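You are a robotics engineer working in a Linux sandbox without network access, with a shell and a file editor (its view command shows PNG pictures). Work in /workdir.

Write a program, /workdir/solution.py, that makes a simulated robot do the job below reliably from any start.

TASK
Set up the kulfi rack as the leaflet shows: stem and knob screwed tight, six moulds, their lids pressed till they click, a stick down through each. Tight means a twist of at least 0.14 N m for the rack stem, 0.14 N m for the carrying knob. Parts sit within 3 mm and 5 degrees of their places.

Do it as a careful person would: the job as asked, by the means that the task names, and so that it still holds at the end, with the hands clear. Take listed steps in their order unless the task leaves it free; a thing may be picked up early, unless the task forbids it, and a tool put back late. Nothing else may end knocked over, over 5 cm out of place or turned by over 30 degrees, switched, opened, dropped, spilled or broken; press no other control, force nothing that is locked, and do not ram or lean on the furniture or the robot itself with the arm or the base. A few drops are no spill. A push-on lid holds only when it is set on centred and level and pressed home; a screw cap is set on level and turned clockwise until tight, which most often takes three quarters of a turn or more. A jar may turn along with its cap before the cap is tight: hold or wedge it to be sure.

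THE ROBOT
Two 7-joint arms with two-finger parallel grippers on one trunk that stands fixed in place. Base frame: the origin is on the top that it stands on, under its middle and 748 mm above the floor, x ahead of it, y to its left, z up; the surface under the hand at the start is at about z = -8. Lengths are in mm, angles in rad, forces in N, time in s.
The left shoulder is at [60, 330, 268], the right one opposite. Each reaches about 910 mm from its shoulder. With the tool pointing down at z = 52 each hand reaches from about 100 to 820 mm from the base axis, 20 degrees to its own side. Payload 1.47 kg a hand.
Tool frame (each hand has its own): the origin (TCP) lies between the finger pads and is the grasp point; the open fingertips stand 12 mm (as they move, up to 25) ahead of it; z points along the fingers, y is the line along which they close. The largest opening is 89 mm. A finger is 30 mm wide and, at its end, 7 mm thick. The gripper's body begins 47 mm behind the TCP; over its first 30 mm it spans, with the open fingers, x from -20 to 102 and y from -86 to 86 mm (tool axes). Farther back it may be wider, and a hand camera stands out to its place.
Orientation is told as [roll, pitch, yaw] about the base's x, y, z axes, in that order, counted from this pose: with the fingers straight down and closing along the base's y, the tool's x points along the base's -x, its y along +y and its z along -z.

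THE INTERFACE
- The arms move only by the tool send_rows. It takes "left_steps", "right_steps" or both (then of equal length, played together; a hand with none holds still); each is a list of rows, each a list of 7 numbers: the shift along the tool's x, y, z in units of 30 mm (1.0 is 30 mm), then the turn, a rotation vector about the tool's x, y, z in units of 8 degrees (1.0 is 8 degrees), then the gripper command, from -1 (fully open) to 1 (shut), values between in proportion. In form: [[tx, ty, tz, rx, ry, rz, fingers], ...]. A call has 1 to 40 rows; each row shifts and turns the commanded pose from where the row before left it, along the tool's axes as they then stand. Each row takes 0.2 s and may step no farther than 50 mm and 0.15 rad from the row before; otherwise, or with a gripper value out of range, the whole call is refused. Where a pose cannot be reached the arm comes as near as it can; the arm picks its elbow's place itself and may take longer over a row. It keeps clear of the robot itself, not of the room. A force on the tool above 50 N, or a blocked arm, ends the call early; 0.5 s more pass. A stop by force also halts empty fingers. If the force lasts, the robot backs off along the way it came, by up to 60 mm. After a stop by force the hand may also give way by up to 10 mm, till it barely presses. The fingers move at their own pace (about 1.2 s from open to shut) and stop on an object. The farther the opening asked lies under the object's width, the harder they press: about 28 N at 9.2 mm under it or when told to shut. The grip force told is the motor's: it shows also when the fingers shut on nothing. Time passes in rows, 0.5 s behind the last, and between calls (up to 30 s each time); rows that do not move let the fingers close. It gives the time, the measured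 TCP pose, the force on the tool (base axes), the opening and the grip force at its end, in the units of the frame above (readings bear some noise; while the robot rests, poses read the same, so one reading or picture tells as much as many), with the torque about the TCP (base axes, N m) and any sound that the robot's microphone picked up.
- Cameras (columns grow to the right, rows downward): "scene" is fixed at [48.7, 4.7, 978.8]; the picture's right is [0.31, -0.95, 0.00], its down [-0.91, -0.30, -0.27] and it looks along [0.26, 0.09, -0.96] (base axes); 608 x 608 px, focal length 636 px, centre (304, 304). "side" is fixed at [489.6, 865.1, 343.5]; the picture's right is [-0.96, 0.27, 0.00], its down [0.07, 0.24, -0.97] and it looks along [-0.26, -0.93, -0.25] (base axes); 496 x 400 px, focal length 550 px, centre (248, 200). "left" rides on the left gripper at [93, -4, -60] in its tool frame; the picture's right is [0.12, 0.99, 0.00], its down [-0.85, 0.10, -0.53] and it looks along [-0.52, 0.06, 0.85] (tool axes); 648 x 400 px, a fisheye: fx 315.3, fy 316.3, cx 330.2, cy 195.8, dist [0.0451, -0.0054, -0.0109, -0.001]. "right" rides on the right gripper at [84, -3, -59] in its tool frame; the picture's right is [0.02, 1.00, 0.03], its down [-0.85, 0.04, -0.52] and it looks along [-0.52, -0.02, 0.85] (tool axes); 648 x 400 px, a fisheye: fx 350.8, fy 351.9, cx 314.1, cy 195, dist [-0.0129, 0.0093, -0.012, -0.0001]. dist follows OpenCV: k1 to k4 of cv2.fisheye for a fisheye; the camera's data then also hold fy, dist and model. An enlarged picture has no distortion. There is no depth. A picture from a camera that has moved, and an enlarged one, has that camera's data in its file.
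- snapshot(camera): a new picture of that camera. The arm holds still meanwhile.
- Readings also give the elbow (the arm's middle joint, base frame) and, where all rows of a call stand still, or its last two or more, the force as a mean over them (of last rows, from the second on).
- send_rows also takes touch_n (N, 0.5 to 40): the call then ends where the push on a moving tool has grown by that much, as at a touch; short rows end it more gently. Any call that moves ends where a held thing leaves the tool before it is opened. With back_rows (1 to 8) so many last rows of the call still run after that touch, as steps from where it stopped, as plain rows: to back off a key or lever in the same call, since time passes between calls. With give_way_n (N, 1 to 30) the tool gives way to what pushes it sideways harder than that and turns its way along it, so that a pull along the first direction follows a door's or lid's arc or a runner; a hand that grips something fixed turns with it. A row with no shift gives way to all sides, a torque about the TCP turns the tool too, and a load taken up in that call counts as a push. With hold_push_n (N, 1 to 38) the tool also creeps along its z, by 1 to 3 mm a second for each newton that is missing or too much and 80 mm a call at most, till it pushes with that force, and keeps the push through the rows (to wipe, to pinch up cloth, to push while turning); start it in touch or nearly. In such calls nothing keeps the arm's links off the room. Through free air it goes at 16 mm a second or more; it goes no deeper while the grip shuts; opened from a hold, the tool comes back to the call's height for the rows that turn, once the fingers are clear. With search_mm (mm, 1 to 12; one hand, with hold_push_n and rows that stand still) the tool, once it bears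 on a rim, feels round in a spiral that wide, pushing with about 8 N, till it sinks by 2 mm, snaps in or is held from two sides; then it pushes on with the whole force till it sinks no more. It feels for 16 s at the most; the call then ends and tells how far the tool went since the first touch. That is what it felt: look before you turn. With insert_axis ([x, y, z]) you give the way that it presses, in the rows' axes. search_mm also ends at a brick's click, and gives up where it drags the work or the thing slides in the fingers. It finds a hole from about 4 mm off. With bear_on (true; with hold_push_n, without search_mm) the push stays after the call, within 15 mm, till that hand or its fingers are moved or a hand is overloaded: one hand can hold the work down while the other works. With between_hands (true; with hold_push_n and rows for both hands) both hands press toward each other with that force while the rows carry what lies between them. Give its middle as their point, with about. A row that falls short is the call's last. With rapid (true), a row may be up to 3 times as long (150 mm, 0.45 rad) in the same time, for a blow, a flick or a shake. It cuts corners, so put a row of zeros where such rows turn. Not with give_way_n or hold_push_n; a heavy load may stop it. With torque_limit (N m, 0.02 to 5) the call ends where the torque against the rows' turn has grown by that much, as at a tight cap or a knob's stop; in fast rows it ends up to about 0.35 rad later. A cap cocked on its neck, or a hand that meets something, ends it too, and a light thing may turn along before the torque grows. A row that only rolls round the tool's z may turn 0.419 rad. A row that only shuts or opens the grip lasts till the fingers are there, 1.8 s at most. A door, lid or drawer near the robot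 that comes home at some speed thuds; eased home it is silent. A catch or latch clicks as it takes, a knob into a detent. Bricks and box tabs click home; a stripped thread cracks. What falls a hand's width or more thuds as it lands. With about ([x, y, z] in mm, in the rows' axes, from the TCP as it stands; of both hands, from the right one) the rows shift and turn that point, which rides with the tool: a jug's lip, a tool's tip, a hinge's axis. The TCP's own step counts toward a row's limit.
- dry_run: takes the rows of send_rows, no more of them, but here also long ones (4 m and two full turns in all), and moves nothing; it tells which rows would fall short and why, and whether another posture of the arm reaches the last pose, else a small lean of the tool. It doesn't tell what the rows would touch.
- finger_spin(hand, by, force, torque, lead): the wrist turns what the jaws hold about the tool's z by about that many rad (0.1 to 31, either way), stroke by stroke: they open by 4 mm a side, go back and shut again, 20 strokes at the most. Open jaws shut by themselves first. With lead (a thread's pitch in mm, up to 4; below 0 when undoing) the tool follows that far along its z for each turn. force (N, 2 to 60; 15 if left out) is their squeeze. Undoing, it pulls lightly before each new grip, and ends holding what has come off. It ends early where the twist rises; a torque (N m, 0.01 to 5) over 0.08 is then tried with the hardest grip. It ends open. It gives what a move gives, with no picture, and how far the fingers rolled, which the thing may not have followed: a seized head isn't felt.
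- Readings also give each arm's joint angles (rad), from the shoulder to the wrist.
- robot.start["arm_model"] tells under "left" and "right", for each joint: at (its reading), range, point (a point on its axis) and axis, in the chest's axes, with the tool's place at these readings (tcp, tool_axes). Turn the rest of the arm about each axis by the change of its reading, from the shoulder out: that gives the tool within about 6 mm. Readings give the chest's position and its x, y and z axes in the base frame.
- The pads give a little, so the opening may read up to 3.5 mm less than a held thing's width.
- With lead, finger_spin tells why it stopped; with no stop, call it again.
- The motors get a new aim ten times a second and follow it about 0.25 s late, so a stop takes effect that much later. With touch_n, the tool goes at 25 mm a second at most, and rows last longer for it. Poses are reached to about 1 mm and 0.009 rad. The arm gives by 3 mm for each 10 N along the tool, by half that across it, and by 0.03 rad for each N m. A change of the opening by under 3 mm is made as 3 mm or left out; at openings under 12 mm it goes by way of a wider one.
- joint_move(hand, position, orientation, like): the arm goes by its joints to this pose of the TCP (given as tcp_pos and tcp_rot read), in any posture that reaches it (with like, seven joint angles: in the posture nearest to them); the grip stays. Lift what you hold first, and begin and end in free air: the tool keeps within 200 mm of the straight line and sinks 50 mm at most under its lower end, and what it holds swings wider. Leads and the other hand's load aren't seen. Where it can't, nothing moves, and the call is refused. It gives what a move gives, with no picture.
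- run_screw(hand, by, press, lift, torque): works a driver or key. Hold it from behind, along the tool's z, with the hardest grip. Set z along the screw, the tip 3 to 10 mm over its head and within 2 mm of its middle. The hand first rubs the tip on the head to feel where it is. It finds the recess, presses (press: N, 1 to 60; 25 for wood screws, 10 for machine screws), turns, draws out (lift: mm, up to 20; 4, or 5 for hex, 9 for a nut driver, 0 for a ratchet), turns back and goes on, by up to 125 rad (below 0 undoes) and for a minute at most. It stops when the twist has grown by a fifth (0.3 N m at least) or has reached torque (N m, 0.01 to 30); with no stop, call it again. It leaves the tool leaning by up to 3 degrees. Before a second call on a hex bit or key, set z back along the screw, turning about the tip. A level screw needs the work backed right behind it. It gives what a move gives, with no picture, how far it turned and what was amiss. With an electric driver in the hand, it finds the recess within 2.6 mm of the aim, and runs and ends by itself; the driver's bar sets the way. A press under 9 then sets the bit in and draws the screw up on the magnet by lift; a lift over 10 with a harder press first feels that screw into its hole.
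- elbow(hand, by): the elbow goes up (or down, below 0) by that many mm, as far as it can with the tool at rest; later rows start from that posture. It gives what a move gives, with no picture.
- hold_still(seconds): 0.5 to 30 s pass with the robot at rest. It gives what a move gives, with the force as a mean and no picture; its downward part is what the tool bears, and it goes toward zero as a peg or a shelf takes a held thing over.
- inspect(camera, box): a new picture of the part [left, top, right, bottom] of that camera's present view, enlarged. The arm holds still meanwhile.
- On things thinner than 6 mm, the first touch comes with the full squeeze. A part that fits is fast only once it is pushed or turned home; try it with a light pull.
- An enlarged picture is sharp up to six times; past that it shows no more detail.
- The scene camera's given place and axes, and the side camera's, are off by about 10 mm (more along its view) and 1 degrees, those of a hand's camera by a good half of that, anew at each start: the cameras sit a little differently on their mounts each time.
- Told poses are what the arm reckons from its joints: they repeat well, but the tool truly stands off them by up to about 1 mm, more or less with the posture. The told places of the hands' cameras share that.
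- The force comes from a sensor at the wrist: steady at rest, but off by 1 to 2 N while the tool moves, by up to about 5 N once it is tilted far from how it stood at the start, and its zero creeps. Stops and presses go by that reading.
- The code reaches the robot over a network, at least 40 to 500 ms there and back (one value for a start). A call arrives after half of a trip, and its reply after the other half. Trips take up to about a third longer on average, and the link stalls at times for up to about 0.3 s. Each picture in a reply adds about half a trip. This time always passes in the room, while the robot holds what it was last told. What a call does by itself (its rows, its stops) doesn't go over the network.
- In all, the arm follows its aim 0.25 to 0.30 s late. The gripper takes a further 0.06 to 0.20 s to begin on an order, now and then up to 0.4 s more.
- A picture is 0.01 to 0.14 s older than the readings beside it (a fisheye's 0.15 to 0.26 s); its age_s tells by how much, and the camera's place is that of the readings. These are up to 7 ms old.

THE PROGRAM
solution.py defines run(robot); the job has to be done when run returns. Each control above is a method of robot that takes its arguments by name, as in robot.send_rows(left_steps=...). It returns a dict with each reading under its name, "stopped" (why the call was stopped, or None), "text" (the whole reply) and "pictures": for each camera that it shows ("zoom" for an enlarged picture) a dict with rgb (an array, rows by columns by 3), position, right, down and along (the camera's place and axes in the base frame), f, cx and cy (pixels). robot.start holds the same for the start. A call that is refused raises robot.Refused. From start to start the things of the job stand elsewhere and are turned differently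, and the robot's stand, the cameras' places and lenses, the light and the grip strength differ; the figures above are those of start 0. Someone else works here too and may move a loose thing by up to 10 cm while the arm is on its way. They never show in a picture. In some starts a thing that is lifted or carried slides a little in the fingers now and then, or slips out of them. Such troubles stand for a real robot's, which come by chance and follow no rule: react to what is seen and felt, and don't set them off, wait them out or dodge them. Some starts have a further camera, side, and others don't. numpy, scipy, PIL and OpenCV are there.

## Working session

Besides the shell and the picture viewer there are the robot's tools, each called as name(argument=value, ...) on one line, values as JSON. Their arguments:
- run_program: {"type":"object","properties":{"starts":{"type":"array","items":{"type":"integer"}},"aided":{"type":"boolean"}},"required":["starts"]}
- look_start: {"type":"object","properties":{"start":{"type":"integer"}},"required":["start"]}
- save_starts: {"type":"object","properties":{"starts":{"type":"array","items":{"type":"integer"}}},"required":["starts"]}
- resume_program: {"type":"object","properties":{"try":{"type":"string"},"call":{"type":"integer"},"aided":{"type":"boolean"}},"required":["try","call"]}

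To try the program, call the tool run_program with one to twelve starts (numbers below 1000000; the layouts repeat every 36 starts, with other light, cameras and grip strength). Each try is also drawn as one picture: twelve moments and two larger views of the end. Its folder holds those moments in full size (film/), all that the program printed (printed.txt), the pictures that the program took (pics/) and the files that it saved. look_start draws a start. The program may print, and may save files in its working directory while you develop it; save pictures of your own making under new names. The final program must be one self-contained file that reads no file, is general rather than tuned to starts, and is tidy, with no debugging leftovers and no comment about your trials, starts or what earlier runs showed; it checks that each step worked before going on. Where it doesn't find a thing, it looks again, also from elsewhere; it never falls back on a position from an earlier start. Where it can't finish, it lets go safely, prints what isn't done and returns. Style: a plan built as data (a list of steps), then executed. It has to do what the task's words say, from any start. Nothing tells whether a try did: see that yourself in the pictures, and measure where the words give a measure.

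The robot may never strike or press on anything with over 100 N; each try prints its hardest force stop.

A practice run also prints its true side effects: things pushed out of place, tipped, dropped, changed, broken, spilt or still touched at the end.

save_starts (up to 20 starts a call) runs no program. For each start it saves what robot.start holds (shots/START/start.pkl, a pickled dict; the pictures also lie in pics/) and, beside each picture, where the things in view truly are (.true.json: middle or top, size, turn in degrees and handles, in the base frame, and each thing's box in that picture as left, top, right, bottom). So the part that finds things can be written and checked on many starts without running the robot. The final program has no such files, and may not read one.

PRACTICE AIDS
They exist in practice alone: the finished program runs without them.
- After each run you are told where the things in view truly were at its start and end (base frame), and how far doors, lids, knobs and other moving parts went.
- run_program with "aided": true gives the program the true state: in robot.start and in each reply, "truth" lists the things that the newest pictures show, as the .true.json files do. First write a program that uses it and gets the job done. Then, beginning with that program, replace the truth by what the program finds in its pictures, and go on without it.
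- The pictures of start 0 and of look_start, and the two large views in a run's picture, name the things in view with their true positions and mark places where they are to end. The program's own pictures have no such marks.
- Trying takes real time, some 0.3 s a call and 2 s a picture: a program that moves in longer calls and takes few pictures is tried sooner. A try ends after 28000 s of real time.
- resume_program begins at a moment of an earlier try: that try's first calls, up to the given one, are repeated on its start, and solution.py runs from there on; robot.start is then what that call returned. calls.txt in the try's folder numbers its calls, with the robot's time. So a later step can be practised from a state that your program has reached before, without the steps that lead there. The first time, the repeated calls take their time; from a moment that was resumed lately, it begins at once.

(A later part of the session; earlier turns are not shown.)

View /workdir/w/v.png

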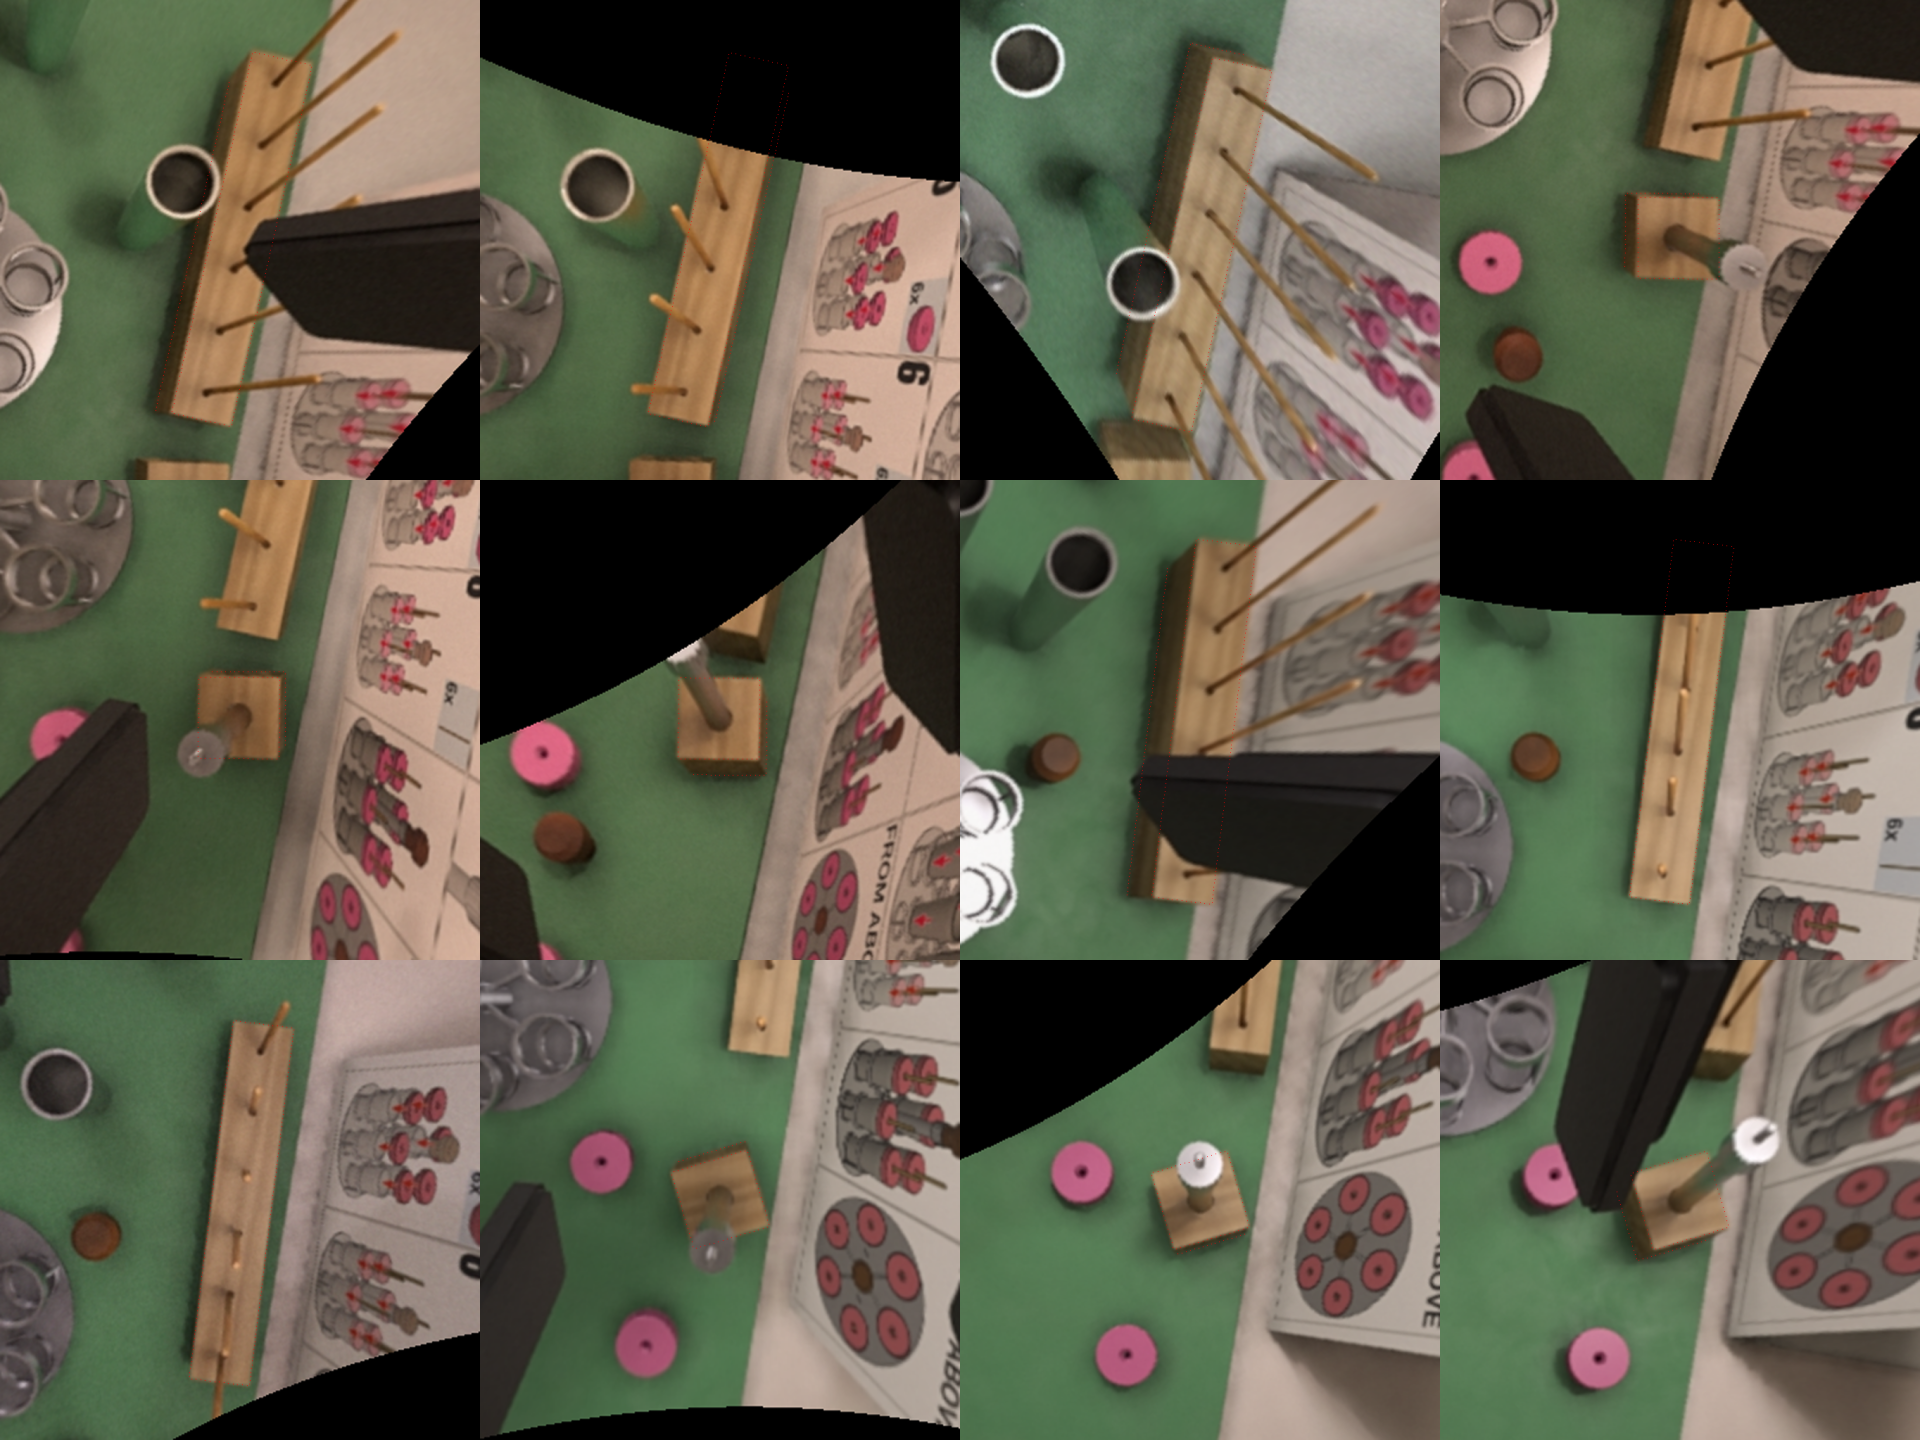

